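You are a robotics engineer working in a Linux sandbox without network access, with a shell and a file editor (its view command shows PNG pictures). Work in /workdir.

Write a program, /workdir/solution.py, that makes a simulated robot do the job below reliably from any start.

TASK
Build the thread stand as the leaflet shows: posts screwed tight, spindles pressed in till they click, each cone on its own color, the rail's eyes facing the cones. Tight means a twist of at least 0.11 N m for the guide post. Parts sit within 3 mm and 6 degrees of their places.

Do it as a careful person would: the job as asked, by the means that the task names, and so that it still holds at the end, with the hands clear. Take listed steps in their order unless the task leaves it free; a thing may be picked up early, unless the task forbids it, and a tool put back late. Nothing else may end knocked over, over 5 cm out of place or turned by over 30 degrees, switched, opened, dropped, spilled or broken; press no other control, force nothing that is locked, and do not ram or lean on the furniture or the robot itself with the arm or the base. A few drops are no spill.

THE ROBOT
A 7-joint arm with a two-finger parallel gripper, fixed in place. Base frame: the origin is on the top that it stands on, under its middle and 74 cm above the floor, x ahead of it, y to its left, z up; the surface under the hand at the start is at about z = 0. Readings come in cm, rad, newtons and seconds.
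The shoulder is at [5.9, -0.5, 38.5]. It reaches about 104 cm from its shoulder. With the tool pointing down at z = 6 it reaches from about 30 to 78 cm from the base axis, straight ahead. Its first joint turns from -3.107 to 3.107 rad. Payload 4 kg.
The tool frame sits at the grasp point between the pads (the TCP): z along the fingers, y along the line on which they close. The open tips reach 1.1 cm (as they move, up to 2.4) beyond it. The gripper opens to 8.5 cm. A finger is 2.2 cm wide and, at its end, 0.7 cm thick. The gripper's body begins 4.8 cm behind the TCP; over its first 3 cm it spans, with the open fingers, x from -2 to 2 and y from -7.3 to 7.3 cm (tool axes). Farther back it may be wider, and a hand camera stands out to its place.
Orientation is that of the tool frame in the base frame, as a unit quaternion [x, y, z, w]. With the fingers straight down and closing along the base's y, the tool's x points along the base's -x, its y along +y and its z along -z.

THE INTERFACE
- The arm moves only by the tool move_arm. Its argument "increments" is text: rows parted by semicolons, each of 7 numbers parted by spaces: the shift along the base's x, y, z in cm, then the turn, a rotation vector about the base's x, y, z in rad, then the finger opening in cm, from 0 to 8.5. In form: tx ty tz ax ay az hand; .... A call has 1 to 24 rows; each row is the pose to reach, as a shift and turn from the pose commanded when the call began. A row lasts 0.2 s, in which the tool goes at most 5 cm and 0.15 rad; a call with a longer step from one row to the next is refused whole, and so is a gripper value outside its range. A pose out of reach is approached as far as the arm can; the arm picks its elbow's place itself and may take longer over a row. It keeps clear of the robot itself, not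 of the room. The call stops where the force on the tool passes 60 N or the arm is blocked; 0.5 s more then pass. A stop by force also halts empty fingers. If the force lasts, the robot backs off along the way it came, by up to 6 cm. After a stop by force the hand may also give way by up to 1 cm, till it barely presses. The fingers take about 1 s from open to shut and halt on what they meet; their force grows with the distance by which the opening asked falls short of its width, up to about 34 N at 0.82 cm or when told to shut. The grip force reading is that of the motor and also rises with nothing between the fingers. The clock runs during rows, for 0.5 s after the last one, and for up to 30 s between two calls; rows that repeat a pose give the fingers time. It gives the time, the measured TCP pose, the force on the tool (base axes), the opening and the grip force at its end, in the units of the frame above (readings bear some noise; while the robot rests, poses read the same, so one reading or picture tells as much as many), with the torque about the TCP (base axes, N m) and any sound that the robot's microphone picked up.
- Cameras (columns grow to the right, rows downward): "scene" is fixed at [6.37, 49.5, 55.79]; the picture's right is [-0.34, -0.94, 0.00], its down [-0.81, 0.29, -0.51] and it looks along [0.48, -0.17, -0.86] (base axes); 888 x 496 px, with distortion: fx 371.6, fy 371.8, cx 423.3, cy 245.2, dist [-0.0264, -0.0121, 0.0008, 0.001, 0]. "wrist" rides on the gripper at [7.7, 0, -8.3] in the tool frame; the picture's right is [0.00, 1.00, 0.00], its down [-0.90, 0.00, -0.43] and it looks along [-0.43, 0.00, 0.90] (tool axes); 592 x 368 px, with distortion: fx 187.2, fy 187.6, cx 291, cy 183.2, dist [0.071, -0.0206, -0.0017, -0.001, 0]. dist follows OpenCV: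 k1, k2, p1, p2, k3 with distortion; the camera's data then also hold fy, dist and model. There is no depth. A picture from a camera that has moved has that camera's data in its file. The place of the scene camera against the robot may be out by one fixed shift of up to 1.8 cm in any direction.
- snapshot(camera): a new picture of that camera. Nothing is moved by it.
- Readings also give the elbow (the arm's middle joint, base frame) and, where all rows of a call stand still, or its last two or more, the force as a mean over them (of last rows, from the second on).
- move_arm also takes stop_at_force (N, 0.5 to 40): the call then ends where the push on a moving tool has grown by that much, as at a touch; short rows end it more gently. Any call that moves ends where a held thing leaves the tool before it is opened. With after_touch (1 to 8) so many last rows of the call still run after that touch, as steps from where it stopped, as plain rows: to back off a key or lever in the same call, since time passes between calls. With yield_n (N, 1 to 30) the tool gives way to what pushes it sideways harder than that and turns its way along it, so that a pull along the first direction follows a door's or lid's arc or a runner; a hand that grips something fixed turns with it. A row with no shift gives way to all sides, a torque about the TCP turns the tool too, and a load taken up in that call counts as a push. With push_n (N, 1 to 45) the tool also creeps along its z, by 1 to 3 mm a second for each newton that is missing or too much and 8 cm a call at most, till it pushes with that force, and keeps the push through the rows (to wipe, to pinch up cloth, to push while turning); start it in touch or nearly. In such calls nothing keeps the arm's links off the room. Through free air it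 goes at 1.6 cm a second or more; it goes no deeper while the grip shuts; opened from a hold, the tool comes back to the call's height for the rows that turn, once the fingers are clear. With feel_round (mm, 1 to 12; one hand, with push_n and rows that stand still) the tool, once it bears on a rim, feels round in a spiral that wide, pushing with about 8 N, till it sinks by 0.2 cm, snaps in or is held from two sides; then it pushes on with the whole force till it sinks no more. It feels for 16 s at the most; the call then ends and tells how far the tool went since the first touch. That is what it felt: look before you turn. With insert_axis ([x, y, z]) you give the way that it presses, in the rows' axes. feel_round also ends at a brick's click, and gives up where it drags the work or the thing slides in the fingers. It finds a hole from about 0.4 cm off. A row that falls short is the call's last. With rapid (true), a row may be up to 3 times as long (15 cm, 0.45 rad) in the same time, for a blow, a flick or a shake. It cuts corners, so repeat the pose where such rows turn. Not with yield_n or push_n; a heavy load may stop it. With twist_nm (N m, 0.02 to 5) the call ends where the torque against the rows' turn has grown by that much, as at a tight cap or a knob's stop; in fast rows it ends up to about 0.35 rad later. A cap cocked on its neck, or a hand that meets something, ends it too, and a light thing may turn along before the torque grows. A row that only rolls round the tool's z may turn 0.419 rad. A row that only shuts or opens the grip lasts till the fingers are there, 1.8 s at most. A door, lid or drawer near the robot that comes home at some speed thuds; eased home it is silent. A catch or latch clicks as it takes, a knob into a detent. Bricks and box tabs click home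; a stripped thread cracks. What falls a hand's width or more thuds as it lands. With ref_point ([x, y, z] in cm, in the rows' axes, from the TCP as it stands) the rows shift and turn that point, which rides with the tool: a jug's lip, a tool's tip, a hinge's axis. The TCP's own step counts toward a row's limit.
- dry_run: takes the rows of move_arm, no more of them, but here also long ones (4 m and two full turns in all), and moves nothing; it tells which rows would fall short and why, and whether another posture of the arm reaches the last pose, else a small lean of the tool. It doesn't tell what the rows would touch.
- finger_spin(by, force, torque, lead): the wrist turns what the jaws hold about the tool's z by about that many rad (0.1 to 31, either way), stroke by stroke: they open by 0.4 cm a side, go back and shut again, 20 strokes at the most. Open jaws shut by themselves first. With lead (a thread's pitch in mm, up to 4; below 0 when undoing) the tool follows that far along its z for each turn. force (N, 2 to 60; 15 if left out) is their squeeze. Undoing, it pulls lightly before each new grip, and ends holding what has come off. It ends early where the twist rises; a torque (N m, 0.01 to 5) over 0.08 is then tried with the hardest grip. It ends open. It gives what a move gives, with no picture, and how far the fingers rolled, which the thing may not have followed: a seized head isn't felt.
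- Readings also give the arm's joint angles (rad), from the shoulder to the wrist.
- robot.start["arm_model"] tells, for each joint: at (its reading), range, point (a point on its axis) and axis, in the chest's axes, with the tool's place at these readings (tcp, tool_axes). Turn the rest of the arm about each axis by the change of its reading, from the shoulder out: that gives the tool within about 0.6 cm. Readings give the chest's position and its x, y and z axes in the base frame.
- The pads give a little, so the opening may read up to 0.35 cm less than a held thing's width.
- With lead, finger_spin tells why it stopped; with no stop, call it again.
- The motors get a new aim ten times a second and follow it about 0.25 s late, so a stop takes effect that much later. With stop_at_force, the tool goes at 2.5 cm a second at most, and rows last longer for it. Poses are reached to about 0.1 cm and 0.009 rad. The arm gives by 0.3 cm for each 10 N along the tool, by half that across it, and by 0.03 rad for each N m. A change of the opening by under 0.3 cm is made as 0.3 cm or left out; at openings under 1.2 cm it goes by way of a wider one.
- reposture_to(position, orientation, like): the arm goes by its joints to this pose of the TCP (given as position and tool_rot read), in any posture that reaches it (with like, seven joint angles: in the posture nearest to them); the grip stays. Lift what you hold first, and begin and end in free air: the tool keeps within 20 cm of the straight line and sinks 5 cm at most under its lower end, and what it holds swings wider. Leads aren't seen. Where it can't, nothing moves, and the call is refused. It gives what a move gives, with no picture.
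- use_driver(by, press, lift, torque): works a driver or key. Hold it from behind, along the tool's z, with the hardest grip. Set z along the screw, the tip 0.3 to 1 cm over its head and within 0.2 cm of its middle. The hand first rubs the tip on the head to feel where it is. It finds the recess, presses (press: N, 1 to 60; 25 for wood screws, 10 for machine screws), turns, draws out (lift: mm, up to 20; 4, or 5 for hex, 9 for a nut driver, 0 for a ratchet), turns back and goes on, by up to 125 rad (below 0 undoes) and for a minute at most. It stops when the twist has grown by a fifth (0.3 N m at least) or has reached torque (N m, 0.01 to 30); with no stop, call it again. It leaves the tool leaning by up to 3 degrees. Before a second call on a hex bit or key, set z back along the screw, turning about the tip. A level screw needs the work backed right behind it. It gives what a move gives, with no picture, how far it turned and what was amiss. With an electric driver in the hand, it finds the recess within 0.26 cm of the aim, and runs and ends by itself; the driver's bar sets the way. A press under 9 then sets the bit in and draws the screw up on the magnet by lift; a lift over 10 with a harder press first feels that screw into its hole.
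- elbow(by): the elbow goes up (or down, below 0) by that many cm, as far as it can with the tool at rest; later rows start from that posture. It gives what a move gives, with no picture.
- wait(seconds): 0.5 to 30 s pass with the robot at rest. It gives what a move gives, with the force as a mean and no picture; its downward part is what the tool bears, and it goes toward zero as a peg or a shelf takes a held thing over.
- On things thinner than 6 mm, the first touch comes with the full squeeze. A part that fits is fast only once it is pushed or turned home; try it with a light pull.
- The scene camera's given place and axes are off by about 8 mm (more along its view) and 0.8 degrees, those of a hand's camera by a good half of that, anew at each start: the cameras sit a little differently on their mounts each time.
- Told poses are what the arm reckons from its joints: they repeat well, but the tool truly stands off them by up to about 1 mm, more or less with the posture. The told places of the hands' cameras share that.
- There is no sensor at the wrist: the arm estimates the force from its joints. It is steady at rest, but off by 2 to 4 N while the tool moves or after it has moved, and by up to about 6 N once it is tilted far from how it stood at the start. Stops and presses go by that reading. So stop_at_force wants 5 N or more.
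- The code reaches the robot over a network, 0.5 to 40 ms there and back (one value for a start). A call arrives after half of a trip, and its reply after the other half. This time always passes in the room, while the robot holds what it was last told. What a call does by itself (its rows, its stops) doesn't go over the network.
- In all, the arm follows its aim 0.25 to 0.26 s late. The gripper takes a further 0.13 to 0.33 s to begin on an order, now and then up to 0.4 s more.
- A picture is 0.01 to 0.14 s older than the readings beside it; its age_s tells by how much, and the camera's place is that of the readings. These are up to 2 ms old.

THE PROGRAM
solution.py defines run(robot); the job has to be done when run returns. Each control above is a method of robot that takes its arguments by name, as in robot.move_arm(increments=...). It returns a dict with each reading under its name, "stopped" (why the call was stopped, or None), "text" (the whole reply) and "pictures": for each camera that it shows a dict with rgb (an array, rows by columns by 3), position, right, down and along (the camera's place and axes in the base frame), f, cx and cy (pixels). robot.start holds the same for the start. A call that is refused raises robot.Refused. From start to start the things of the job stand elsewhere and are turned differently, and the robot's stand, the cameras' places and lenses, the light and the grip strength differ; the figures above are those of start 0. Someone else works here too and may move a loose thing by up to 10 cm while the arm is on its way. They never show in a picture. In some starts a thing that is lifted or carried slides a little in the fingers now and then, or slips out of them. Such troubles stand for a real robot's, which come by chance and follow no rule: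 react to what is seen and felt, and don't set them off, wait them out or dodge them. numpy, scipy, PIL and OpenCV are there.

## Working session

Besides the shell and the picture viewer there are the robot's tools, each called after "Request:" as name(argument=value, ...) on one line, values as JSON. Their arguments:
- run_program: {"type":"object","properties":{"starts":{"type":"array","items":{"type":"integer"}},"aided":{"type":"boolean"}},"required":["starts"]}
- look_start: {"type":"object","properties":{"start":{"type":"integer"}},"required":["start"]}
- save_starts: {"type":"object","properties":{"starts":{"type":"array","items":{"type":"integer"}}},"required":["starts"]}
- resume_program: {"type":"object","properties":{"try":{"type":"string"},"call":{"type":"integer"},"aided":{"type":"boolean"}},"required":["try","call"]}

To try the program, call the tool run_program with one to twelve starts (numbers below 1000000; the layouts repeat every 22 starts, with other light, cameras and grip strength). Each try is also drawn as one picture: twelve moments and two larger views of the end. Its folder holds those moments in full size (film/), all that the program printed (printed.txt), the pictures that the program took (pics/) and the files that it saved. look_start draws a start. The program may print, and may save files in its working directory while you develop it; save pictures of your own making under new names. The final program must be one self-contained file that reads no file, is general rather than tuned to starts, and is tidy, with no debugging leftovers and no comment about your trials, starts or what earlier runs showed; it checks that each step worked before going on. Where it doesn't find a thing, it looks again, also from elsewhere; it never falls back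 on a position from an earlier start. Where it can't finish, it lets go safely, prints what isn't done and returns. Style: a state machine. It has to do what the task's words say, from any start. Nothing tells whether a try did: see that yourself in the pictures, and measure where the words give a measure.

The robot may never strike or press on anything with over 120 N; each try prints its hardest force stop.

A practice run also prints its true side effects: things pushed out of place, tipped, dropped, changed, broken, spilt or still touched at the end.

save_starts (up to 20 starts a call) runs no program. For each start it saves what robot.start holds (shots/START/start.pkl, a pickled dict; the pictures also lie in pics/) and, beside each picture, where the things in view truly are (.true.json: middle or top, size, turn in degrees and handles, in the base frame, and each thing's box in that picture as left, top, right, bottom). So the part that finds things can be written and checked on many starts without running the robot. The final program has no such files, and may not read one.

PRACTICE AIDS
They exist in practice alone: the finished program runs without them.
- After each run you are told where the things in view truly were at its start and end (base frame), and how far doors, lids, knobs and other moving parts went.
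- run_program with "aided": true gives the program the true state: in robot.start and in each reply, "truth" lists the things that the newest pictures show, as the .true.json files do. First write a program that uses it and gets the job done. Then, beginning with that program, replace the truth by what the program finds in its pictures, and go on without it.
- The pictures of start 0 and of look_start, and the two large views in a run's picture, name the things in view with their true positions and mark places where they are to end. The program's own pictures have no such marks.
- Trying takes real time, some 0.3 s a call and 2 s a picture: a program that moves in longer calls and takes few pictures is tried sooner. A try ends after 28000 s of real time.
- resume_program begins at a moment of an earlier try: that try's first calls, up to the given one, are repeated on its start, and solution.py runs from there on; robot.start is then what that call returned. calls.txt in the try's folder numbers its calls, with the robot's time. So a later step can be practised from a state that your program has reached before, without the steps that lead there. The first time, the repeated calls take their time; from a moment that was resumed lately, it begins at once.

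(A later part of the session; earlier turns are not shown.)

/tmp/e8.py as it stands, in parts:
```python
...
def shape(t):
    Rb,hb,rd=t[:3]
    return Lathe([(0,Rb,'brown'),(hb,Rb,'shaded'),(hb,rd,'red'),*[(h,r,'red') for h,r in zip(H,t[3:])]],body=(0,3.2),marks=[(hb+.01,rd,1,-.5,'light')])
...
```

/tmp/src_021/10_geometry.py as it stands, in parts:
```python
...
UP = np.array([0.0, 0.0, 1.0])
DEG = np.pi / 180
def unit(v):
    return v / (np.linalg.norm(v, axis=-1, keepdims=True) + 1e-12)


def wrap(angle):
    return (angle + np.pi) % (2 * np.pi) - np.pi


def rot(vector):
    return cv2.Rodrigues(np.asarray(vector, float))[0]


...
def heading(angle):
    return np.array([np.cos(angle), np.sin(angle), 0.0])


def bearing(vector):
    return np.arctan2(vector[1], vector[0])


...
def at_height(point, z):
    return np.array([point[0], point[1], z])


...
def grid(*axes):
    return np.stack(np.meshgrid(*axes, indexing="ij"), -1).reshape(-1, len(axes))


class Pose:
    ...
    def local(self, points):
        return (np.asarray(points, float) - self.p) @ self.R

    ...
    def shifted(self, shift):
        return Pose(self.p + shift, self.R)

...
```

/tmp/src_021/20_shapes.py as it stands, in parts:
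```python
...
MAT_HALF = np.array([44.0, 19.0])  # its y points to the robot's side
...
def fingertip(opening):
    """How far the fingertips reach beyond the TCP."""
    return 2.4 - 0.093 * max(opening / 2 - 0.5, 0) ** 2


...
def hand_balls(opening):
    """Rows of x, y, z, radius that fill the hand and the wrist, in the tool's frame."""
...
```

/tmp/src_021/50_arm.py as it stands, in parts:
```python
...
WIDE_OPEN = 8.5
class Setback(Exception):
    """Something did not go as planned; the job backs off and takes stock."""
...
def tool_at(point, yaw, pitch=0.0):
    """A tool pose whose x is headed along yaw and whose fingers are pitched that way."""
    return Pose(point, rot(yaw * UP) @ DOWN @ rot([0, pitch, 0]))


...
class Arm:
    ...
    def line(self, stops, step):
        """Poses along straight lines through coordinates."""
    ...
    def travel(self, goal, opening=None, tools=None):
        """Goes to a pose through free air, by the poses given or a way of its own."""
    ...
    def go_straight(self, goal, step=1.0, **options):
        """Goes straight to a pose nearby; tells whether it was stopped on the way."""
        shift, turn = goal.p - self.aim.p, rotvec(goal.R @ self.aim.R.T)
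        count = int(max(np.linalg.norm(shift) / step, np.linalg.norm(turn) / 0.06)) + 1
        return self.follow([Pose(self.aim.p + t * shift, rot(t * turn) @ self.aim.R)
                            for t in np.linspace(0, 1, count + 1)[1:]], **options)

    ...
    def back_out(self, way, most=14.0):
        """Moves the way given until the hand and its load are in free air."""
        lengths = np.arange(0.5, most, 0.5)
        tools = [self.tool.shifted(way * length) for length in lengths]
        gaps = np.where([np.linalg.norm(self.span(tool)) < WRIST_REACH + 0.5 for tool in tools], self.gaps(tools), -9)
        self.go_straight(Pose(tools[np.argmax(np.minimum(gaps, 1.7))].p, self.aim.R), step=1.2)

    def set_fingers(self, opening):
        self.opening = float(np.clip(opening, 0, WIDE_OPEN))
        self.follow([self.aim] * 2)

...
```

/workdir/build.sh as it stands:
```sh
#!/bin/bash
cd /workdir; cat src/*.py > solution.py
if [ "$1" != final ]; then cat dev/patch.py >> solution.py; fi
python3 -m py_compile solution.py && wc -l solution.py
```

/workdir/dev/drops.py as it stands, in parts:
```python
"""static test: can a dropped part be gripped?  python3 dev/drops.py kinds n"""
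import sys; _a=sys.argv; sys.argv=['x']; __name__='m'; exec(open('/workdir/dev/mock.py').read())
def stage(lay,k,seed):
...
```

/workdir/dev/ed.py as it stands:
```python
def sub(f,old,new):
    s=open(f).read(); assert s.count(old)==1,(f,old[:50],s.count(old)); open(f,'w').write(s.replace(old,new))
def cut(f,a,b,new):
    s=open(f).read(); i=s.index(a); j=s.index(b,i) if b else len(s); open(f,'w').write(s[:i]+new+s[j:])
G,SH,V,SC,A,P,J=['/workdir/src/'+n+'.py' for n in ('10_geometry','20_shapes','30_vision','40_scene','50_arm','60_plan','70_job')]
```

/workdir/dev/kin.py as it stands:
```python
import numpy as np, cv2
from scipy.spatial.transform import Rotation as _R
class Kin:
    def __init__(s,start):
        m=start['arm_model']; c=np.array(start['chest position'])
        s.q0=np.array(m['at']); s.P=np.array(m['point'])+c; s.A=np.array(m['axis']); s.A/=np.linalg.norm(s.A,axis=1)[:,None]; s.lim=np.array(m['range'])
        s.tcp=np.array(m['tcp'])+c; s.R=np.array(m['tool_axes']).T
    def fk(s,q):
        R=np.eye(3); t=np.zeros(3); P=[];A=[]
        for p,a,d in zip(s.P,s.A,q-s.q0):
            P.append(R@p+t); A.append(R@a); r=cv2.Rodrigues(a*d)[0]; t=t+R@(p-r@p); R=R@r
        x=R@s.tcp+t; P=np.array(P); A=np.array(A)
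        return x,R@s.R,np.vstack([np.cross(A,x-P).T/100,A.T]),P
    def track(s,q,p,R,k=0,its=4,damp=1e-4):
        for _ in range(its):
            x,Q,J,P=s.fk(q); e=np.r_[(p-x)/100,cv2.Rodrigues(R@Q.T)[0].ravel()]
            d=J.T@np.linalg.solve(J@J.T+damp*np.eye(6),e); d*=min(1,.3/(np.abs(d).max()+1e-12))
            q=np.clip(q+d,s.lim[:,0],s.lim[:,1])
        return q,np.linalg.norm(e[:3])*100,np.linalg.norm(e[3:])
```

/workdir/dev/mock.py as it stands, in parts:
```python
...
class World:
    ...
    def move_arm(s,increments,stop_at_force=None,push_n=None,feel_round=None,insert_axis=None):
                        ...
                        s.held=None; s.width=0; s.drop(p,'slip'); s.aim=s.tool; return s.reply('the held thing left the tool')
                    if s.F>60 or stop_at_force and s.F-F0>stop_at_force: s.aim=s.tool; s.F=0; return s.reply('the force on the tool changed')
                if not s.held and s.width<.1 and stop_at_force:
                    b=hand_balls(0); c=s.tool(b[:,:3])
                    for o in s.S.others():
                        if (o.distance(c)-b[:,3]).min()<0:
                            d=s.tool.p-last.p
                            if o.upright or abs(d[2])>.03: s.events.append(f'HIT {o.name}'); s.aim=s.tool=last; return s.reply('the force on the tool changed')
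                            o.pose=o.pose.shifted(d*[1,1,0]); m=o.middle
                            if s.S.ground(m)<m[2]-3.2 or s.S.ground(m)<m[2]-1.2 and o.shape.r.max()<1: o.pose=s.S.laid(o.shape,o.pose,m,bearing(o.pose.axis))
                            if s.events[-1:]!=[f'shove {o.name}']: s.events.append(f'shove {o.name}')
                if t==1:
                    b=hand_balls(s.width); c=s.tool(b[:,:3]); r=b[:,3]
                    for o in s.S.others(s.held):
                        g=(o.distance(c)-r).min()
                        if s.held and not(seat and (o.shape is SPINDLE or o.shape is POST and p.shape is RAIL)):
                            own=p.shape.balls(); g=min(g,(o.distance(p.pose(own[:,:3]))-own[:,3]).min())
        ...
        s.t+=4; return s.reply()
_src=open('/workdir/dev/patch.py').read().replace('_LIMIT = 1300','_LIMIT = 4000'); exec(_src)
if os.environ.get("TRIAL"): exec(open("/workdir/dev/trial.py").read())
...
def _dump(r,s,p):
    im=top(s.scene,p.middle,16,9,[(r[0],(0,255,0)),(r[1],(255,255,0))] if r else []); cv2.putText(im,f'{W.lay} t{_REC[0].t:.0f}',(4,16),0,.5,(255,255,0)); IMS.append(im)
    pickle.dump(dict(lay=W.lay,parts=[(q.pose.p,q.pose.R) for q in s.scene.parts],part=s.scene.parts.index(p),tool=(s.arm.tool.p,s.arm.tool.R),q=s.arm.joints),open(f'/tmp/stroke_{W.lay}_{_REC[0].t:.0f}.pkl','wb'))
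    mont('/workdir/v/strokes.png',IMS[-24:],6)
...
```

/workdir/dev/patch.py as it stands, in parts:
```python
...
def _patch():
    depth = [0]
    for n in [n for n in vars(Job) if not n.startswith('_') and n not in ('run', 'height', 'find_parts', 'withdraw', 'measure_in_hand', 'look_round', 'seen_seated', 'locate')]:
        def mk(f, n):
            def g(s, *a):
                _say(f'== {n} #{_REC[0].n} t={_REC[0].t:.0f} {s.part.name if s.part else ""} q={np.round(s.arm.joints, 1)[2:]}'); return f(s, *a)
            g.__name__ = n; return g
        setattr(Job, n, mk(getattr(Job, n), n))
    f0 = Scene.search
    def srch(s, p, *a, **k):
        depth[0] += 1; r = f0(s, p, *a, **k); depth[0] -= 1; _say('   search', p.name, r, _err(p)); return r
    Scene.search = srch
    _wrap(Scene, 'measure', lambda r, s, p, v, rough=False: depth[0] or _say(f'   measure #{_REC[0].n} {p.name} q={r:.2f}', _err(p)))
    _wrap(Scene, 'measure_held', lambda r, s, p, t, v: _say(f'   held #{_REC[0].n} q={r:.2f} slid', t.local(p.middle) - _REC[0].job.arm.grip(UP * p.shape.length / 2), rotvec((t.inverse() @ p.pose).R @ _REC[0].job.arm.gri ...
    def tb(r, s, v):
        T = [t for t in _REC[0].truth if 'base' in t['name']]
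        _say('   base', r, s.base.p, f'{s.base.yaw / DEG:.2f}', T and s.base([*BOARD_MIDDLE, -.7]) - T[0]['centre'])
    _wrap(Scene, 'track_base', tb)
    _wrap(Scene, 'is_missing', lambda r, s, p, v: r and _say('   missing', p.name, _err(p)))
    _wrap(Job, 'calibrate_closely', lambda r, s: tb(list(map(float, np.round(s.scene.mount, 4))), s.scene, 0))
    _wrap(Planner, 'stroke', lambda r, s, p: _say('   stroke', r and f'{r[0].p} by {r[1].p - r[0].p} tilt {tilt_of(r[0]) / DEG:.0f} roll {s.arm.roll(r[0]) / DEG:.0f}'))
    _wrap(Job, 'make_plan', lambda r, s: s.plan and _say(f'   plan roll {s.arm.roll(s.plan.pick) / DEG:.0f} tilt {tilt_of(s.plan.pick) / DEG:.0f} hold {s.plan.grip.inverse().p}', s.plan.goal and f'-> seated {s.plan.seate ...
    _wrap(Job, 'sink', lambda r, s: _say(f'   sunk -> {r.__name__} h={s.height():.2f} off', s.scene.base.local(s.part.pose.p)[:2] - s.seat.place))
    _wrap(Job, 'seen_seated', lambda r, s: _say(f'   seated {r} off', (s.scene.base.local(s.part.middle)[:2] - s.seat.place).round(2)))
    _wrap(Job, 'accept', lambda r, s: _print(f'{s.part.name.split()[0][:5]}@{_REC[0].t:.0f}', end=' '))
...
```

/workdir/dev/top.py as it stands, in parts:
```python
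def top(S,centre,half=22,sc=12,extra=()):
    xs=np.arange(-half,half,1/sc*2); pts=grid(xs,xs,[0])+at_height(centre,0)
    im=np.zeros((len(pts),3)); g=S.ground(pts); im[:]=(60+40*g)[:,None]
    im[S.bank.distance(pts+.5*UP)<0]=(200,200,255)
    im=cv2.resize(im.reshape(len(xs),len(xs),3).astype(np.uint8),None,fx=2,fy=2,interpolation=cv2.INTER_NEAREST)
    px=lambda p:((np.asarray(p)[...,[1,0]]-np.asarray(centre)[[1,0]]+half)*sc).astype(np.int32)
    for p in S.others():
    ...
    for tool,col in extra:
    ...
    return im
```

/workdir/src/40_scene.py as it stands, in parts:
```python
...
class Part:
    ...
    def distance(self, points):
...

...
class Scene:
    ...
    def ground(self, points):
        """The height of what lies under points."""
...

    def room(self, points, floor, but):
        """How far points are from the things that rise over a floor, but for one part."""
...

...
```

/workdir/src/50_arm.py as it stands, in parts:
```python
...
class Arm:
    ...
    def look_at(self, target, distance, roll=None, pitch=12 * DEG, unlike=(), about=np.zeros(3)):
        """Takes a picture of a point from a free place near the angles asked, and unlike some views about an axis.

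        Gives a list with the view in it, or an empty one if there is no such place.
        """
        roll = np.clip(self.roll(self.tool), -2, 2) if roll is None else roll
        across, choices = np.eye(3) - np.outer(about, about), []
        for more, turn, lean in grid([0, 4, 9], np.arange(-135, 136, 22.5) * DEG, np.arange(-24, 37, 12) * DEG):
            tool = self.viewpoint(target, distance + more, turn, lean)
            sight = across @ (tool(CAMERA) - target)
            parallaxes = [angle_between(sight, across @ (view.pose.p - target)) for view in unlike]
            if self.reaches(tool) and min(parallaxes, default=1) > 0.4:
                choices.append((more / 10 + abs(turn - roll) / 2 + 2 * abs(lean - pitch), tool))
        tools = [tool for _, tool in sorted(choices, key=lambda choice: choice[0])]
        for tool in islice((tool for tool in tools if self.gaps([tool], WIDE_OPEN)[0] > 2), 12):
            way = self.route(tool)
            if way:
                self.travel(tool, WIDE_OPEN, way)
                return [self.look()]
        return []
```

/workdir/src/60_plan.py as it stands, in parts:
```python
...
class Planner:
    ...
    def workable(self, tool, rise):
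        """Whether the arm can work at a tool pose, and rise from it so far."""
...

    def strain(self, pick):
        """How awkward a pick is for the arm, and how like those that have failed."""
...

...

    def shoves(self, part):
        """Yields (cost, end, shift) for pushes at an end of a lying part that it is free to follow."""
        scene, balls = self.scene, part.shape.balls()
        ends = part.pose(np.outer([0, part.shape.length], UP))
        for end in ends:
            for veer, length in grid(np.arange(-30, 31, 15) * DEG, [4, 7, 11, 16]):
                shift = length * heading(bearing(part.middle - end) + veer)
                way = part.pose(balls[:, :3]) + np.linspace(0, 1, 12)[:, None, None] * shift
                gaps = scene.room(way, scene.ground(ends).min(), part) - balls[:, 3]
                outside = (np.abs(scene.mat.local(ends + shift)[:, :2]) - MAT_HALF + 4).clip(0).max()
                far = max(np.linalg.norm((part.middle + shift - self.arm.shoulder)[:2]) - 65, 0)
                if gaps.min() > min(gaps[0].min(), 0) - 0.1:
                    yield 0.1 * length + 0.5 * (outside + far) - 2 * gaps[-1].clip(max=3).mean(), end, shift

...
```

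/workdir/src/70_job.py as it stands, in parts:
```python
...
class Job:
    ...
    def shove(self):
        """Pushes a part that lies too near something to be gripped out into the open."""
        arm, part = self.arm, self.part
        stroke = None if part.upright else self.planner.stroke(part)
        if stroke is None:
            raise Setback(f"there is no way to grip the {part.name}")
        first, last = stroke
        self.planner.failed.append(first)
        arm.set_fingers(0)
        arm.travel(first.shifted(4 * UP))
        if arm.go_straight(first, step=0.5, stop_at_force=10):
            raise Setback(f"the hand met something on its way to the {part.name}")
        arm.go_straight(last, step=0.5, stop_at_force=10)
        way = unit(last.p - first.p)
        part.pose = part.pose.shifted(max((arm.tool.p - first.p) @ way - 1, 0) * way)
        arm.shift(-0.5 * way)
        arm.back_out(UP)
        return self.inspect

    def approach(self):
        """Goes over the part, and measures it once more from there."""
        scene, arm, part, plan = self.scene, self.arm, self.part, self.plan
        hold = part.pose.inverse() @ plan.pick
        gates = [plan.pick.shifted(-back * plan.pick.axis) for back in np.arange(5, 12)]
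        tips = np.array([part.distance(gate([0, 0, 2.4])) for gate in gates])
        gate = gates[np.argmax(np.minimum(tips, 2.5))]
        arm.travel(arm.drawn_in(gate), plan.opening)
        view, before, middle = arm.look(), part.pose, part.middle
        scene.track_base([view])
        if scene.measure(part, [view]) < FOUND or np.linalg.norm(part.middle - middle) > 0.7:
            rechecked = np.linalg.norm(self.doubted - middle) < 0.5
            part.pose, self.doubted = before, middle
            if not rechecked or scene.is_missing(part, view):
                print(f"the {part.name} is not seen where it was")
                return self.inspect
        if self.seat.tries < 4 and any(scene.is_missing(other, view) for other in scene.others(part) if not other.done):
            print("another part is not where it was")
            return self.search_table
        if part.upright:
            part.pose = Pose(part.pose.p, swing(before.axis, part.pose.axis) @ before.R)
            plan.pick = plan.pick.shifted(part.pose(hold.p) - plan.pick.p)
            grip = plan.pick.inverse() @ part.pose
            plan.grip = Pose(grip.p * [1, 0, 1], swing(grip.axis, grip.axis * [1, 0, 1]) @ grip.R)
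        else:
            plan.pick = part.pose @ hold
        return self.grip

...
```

View /workdir/v/strokes.png

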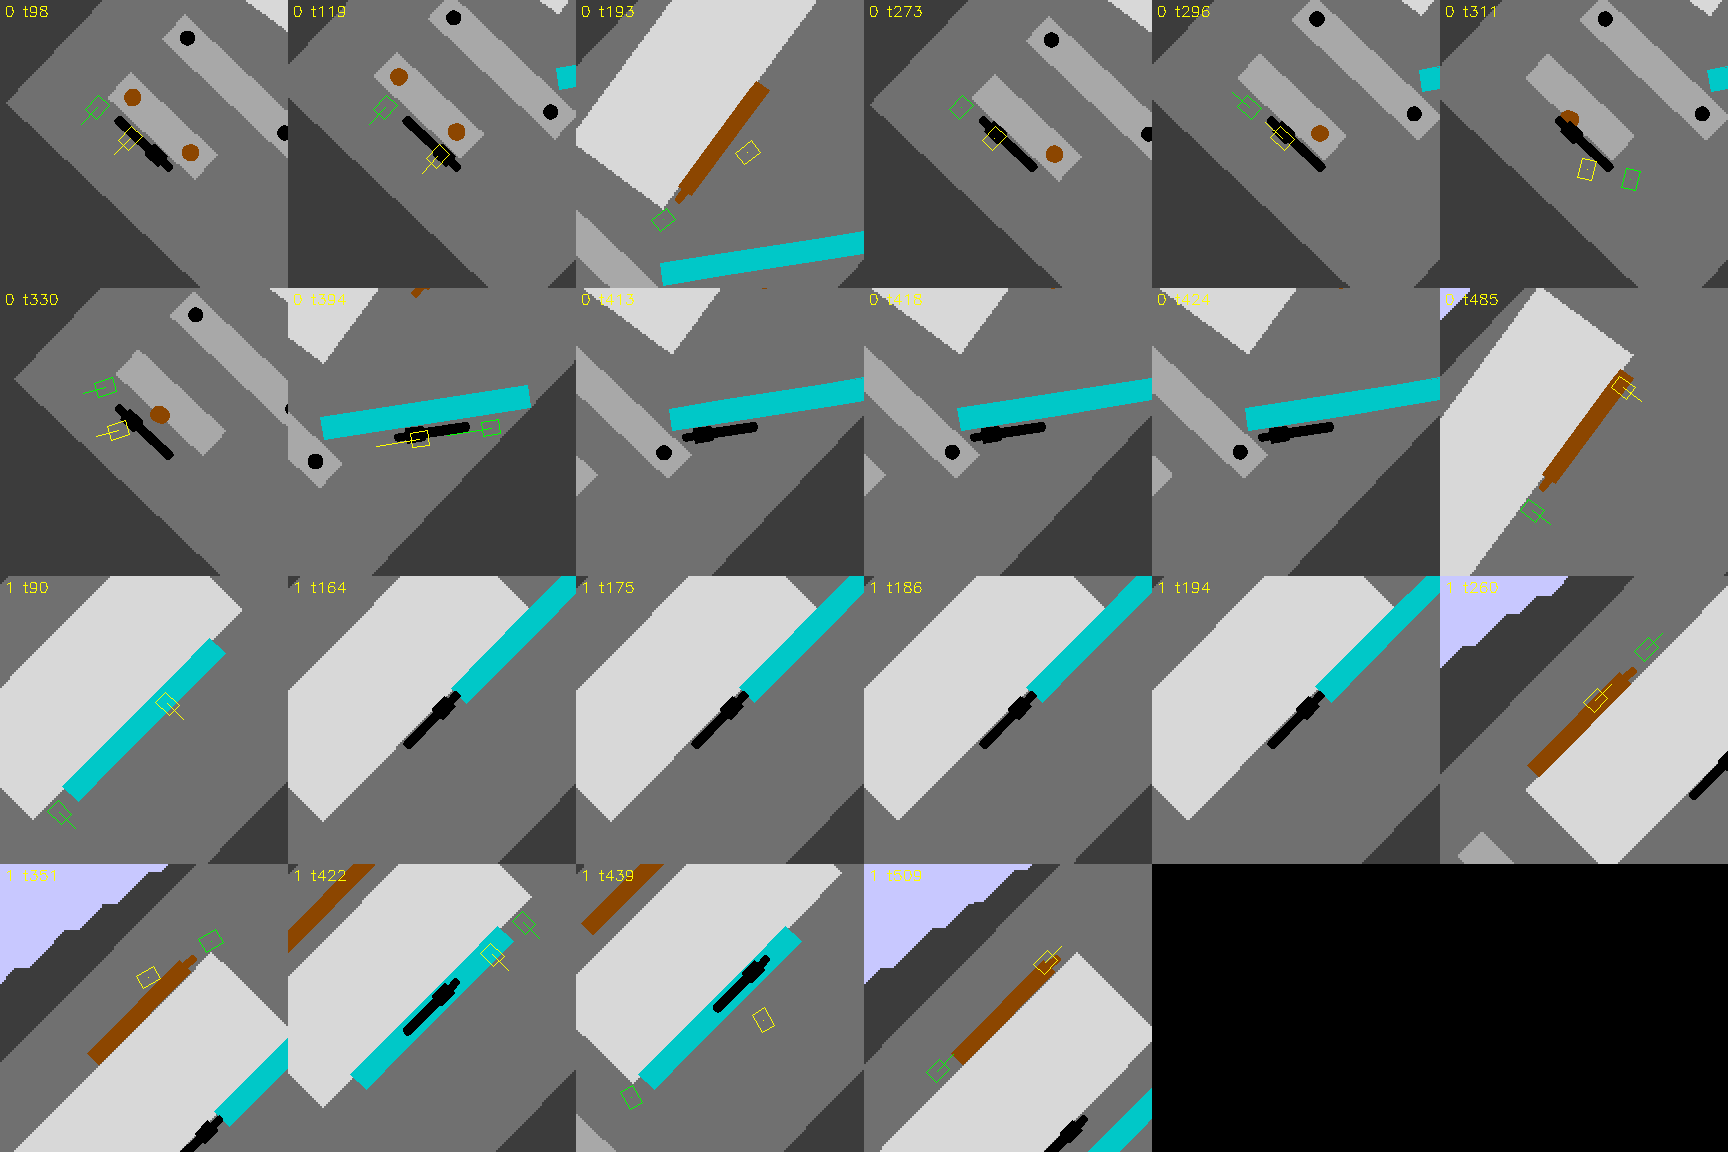

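```bash
cd /workdir && cat > /tmp/e5.py <<'E'
exec(open('/workdir/dev/ed.py').read())
cut(P,'    def shoves(self, part):',None,'''    def shoves(self, part, ends, floor):
        """Yields (cost, end, shift) for pushes at an end of a lying part, whose other end then keeps to its line."""
        scene, balls, span = self.scene, part.shape.balls(), part.shape.length
        points, shares = part.pose(balls[:, :3]), np.linspace(0, 1, 10)[:, None, None]
        for end in ends:
            ahead = heading(bearing(part.middle - end))
            share = (points - end) @ ahead / span
            for veer, length in grid(np.array([0, -22, 22, -45, 45, -62, 62]) * DEG, [4, 7, 11, 16]):
                shift, aside = length * rot(veer * UP) @ ahead, length * np.sin(veer) * np.cross(UP, ahead)
                if np.linalg.norm(aside) < 0.5 * span:
                    way = points + shares * (shift - np.outer(share, aside))
                    gaps = scene.room(way, floor, part) - balls[:, 3]
                    jam = max(min(gaps[0].min(), 0) - gaps.min() - 0.1, 0)
                    outside = (np.abs(scene.mat.local(way[-1])[:, :2]) - MAT_HALF + 4).clip(0).max()
                    far = max(np.linalg.norm((way[-1].mean(0) - self.arm.shoulder)[:2]) - 65, 0)
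                    cost = 0.15 * length + veer ** 2 + 0.5 * (outside + far) - 2 * gaps[-1].clip(max=3).mean()
                    if jam == 0 or length == 4:
                        yield cost + 6 * jam, end, shift

    def stroke(self, part):
        """Three tool poses by which the shut fingers meet a hemmed-in part and push it into the open; or None."""
        scene, hand, choices = self.scene, hand_balls(0), []
        ends = part.pose(np.outer([0, part.shape.length], UP))
        floor, best = scene.ground(ends).min(), (np.inf, None)
        for cost, end, shift in self.shoves(part, ends, floor):
            ahead, height = heading(bearing(part.middle - end)), max(end[2] - 0.7, scene.ground(end) + 0.25)
            for aside, turn, pitch in grid([-0.5, 0, 0.5], np.arange(0, 360, 90) * DEG, np.arange(-28, 29, 14) * DEG):
                tip = at_height(end, height + 1.1 * abs(np.sin(pitch))) + aside * np.cross(UP, ahead) - 0.7 * ahead
                touch = tool_at(tip, bearing(ahead) + turn, pitch) @ Pose(-fingertip(0) * UP)
                stroke = [touch.shifted(-1.5 * ahead), touch, touch.shifted(shift)]
                if self.workable(stroke[0], 4) and self.workable(stroke[2], 4):
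                    choices.append((cost + abs(aside) + 3 * abs(pitch) + self.strain(stroke[0]), len(choices), stroke))
        for cost, _, (first, touch, last) in sorted(choices):
            if cost >= best[0]:
                break
            tools = [first.shifted(rise * UP) for rise in (0, 2, 4)]
            tools += [touch.shifted(share * (last.p - touch.p)) for share in np.linspace(0, 1, 10)]
            points = np.array([tool(hand[:, :3]) for tool in tools])
            gap = (np.r_[scene.room(points, floor, part), part.distance(points[:3])] - hand[:, 3]).min()
            if gap > 0.1 and cost + 4 * max(0.7 - gap, 0) < best[0]:
                best = cost + 4 * max(0.7 - gap, 0), (first, touch, last)
        return best[1]
''')
cut(J,'        first, last = stroke','    def approach(self):','''        first, touch, last = stroke
        self.planner.failed.append(first)
        arm.set_fingers(0)
        arm.travel(first.shifted(4 * UP))
        if arm.go_straight(first, step=0.5, stop_at_force=10):
            raise Setback(f"the hand met something on its way to the {part.name}")
        if not arm.go_straight(touch, step=0.4, stop_at_force=10):
            arm.go_straight(last, step=0.4, stop_at_force=10)
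        part.pose = part.pose.shifted(arm.tool.p - touch.p)
        arm.shift(0.6 * unit(first.p - touch.p))
        arm.back_out(UP)
        return self.inspect

''')
sub(A,'''        for tool in islice((tool for tool in tools if self.gaps([tool], WIDE_OPEN)[0] > 2), 12):
''','''        free = (tool for tool in tools if min(self.gaps([tool], opening)[0] for opening in (0.5, WIDE_OPEN)) > 2)
        for tool in islice(free, 12):
''')
sub('/workdir/dev/patch.py',"by {r[1].p - r[0].p} tilt","by {r[2].p - r[1].p} veer {wrap(bearing(r[2].p - r[1].p) - bearing(r[1].p - r[0].p)) / DEG:.0f} turn {wrap(r[0].yaw - bearing(r[1].p - r[0].p)) / DEG:.0f} tilt")
M='/workdir/dev/mock.py'
sub(M,"(r[1],(255,255,0))","(r[2],(255,255,0))")
sub(M,"o.pose=o.pose.shifted(d*[1,1,0]); m=o.middle","""ends=o.pose(np.outer([0,o.shape.length],UP)); k=np.argmin(np.linalg.norm(ends-s.tool.p,axis=1)); e=ends[k]; ax=unit((ends[1-k]-e)*[1,1,0])
                            if np.linalg.norm((e-s.tool.p)[:2])<3.2:
                                R=rot(-UP*(d@np.cross(UP,ax))/o.shape.length); o.pose=Pose(e+R@(o.pose.p-e),R@o.pose.R)
                            o.pose=o.pose.shifted(d*[1,1,0]); m=o.middle""")
E
python3 /tmp/e5.py; pkill -f mock.py; export OMP_NUM_THREADS=1; (TRIAL=1 timeout 400 python3 -u dev/mock.py 8,12,15 0 0 > /tmp/m2.txt &) ; sleep 30; TRIAL=1 timeout 400 python3 -u dev/mock.py 0,1,2 0 0 | cut -c1-400 | head -30; cut -c1-400 /tmp/m2.txt | head -30
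```

```text
--- layout 0 seed 0
[spindle to holder True] shoves 1; [guide post to base True] shoves 1; [spindle to holder True] shoves 1; [spindle to base False] shoves 0; [guide post to base True] shoves 1; [spindle to base True] shoves 1; [spindle to rail True] shoves 1; [guide post to base True] OUT OF TIME
real 41s cpu 41s calls 464 robot 562 {'snapshot': 0, 'dry_run': 1, 'move_arm': 3, 'elbow': 0}
RESULT 0 0 FAIL 10 a guide post screwed onto its stud gap (0.2, 'ground', 174) dry 97 q6 0.27 ['shove spindle', 'shove guide post', 'shove spindle', 'shove guide post', 'shove spindle']
--- layout 1 seed 0
[rail to base True] shoves 1; [spindle to base True] shoves 1; [guide post to base True] shoves 1; [spindle to holder True] shoves 1; [rail to base True] shoves 1; [spindle to holder True] shoves 1; [guide post to base True] OUT OF TIME
real 38s cpu 78s calls 459 robot 562 {'snapshot': 0, 'dry_run': 0, 'move_arm': 3, 'elbow': 0}
RESULT 1 0 FAIL 10 a guide post screwed onto its stud gap (0.11, 'ground', 230) dry 98 q6 0.21 ['shove rail', 'shove spindle', 'shove guide post', 'shove spindle', 'shove rail', 'shove spindle', 'shove guide post']
--- layout 2 seed 0
[spindle to holder True] shoves 4; [guide post to base True] shoves 1; [rail to base True] shoves 1; [guide post to base True] shoves 1; [rail to base True] shoves 1; [guide post to base True] OUT OF TIME
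real 41s cpu 120s calls 453 robot 560 {'snapshot': 0, 'dry_run': 0, 'move_arm': 3, 'elbow': 0}
RESULT 2 0 FAIL 10 a guide post screwed onto its stud gap (0.11, 'ground', 345) dry 95 q6 0.20 ['shove spindle', 'shove guide post', 'shove rail', 'shove guide post', 'shove rail', 'shove guide post']
--- layout 8 seed 0
[rail to base True] shoves 1; [spindle to base True] shoves 2; [guide post to base True] shoves 1; [spindle to base True] shoves 2; [rail to base True] shoves 1; [rail to base True] shoves 1; OUT OF TIME
real 45s cpu 46s calls 455 robot 561 {'snapshot': 0, 'dry_run': 1, 'move_arm': 4, 'elbow': 0}
RESULT 8 0 FAIL 10 a guide post screwed onto its stud gap (0.07, 'yellow cone', 246) dry 96 q6 0.21 ['shove rail', 'shove spindle', 'shove guide post', 'shove spindle', 'shove rail']
--- layout 12 seed 0
[rail to base True] shoves 0; [spindle to holder True] shoves 1; [guide post to base True] shoves 1; [spindle to holder True] shoves 1; [rail to base True] shoves 0; [spindle to rail True] shoves 1; [guide post to base True] shoves 1; OUT OF TIME
real 43s cpu 88s calls 446 robot 562 {'snapshot': 0, 'dry_run': 1, 'move_arm': 3, 'elbow': 0}
RESULT 12 0 FAIL 10 a guide post screwed onto its stud gap (0.11, 'ground', 280) dry 93 q6 0.17 ['shove rail', 'shove spindle', 'shove guide post', 'shove spindle', 'shove rail', 'shove spindle', 'shove guide post']
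--- layout 15 seed 0
[guide post to base True] shoves 1; [spindle to holder True] shoves 2; [rail to base True] shoves 1; [spindle to base True] shoves 1; [guide post to base True] shoves 1; [spindle to base True] shoves 2; OUT OF TIME
real 40s cpu 128s calls 452 robot 561 {'snapshot': 0, 'dry_run': 1, 'move_arm': 3, 'elbow': 0}
RESULT 15 0 FAIL 10 a guide post screwed onto its stud gap (0.17, 'ground', 379) dry 95 q6 0.19 ['shove guide post', 'shove spindle', 'shove rail', 'shove spindle', 'shove guide post', 'shove spindle']
```

View /workdir/v/strokes.png

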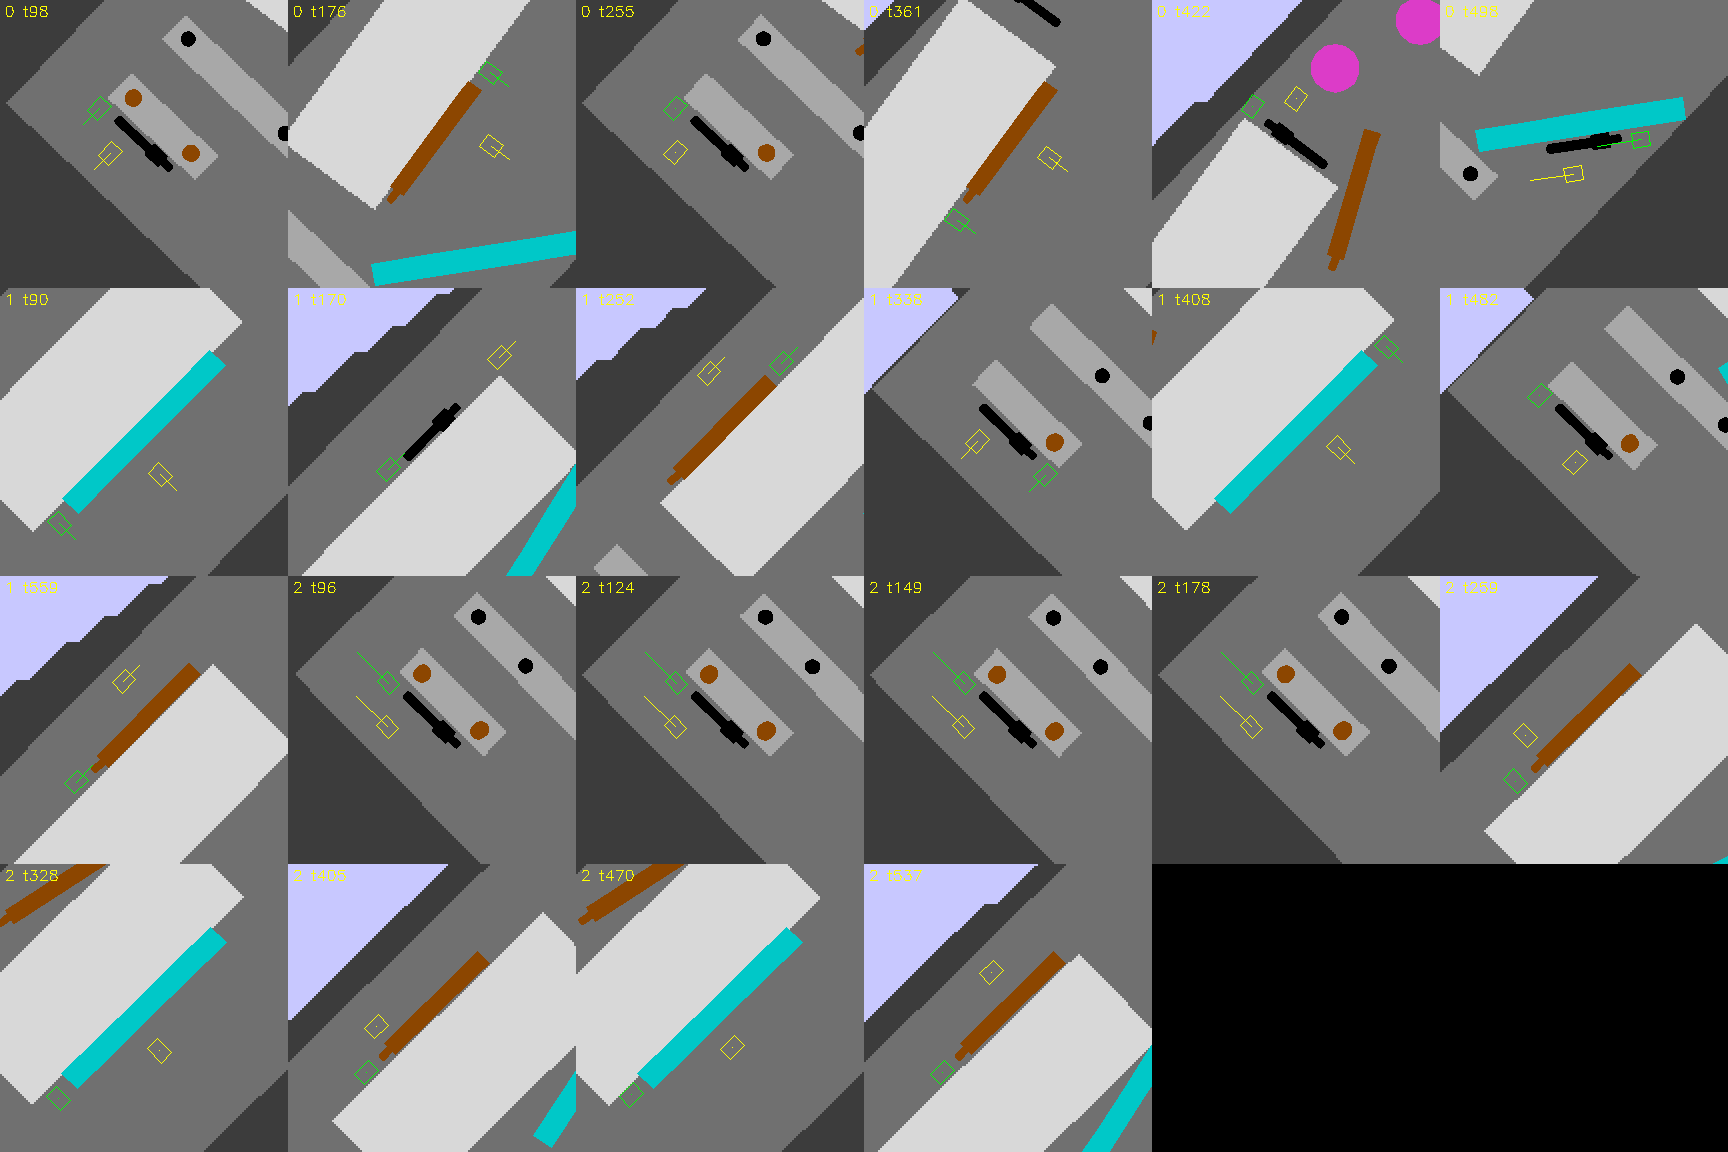

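```bash
cd /workdir && python3 - <<'E'
exec(open('/workdir/dev/ed.py').read())
sub(P,'''            tools = [first.shifted(rise * UP) for rise in (0, 2, 4)]
            tools += [touch.shifted(share * (last.p - touch.p)) for share in np.linspace(0, 1, 10)]
            points = np.array([tool(hand[:, :3]) for tool in tools])
            gap = (np.r_[scene.room(points, floor, part), part.distance(points[:3])] - hand[:, 3]).min()
            if gap > 0.1 and cost + 4 * max(0.7 - gap, 0) < best[0]:
''','''            down = first(hand[:, :3]) + np.outer([0, 2, 4], UP)[:, None]
            across = np.linspace(touch(hand[:, :3]), last(hand[:, :3]), 10)
            gap = (np.r_[scene.room(np.r_[down, across], floor, part), part.distance(down)] - hand[:, 3]).min()
            meets = (part.distance(across[0] + (touch.p - first.p) / 2) - hand[:, 3]).min() < -0.2
            if meets and gap > 0.1 and cost + 4 * max(0.7 - gap, 0) < best[0]:
''')
E
export OMP_NUM_THREADS=1; (TRIAL=1 timeout 400 python3 -u dev/mock.py 8,15 0 0 > /tmp/m2.txt &) ; TRIAL=1 timeout 400 python3 -u dev/mock.py 2,17 0 0 | cut -c1-400 | grep -v -E "^real|RESULT"| head -30; sleep 5; cut -c1-400 /tmp/m2.txt | grep -v -E "^real|RESULT" | head -30; ./build.sh; cat dev/trial.py >> solution.py; python3 -m py_compile solution.py; awk 'length>120' src/*.py
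```

```text
--- layout 2 seed 0
[spindle to holder True] [96] shove: there is no way to grip the spindle
[104] shove: there is no way to grip the spindle
[114] shove: there is no way to grip the spindle
[123] shove: there is no way to grip the spindle
shoves 4; [guide post to base True] shoves 1; [rail to base True] shoves 1; [guide post to base True] shoves 1; [rail to base True] shoves 1; [guide post to base True] shoves 1; [rail to base True] OUT OF TIME
--- layout 17 seed 0
[guide post to base True] shoves 1; [spindle to base True] shoves 1; [spindle to base True] shoves 1; [guide post to base True] shoves 1; [spindle to base True] shoves 1; [406] another part is not where it was
[spindle to base False] shoves 0; [guide post to base True] shoves 1; [spindle to holder True] OUT OF TIME
--- layout 8 seed 0
[rail to base True] shoves 1; [spindle to base True] shoves 2; [guide post to base True] shoves 1; [spindle to base True] shoves 2; [rail to base True] shoves 1; [rail to base True] shoves 1; OUT OF TIME
--- layout 15 seed 0
[guide post to base True] shoves 1; [spindle to holder True] shoves 2; [rail to base True] shoves 1; [spindle to base True] shoves 1; [guide post to base True] shoves 1; [spindle to base True] shoves 2; OUT OF TIME
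2138 solution.py
```

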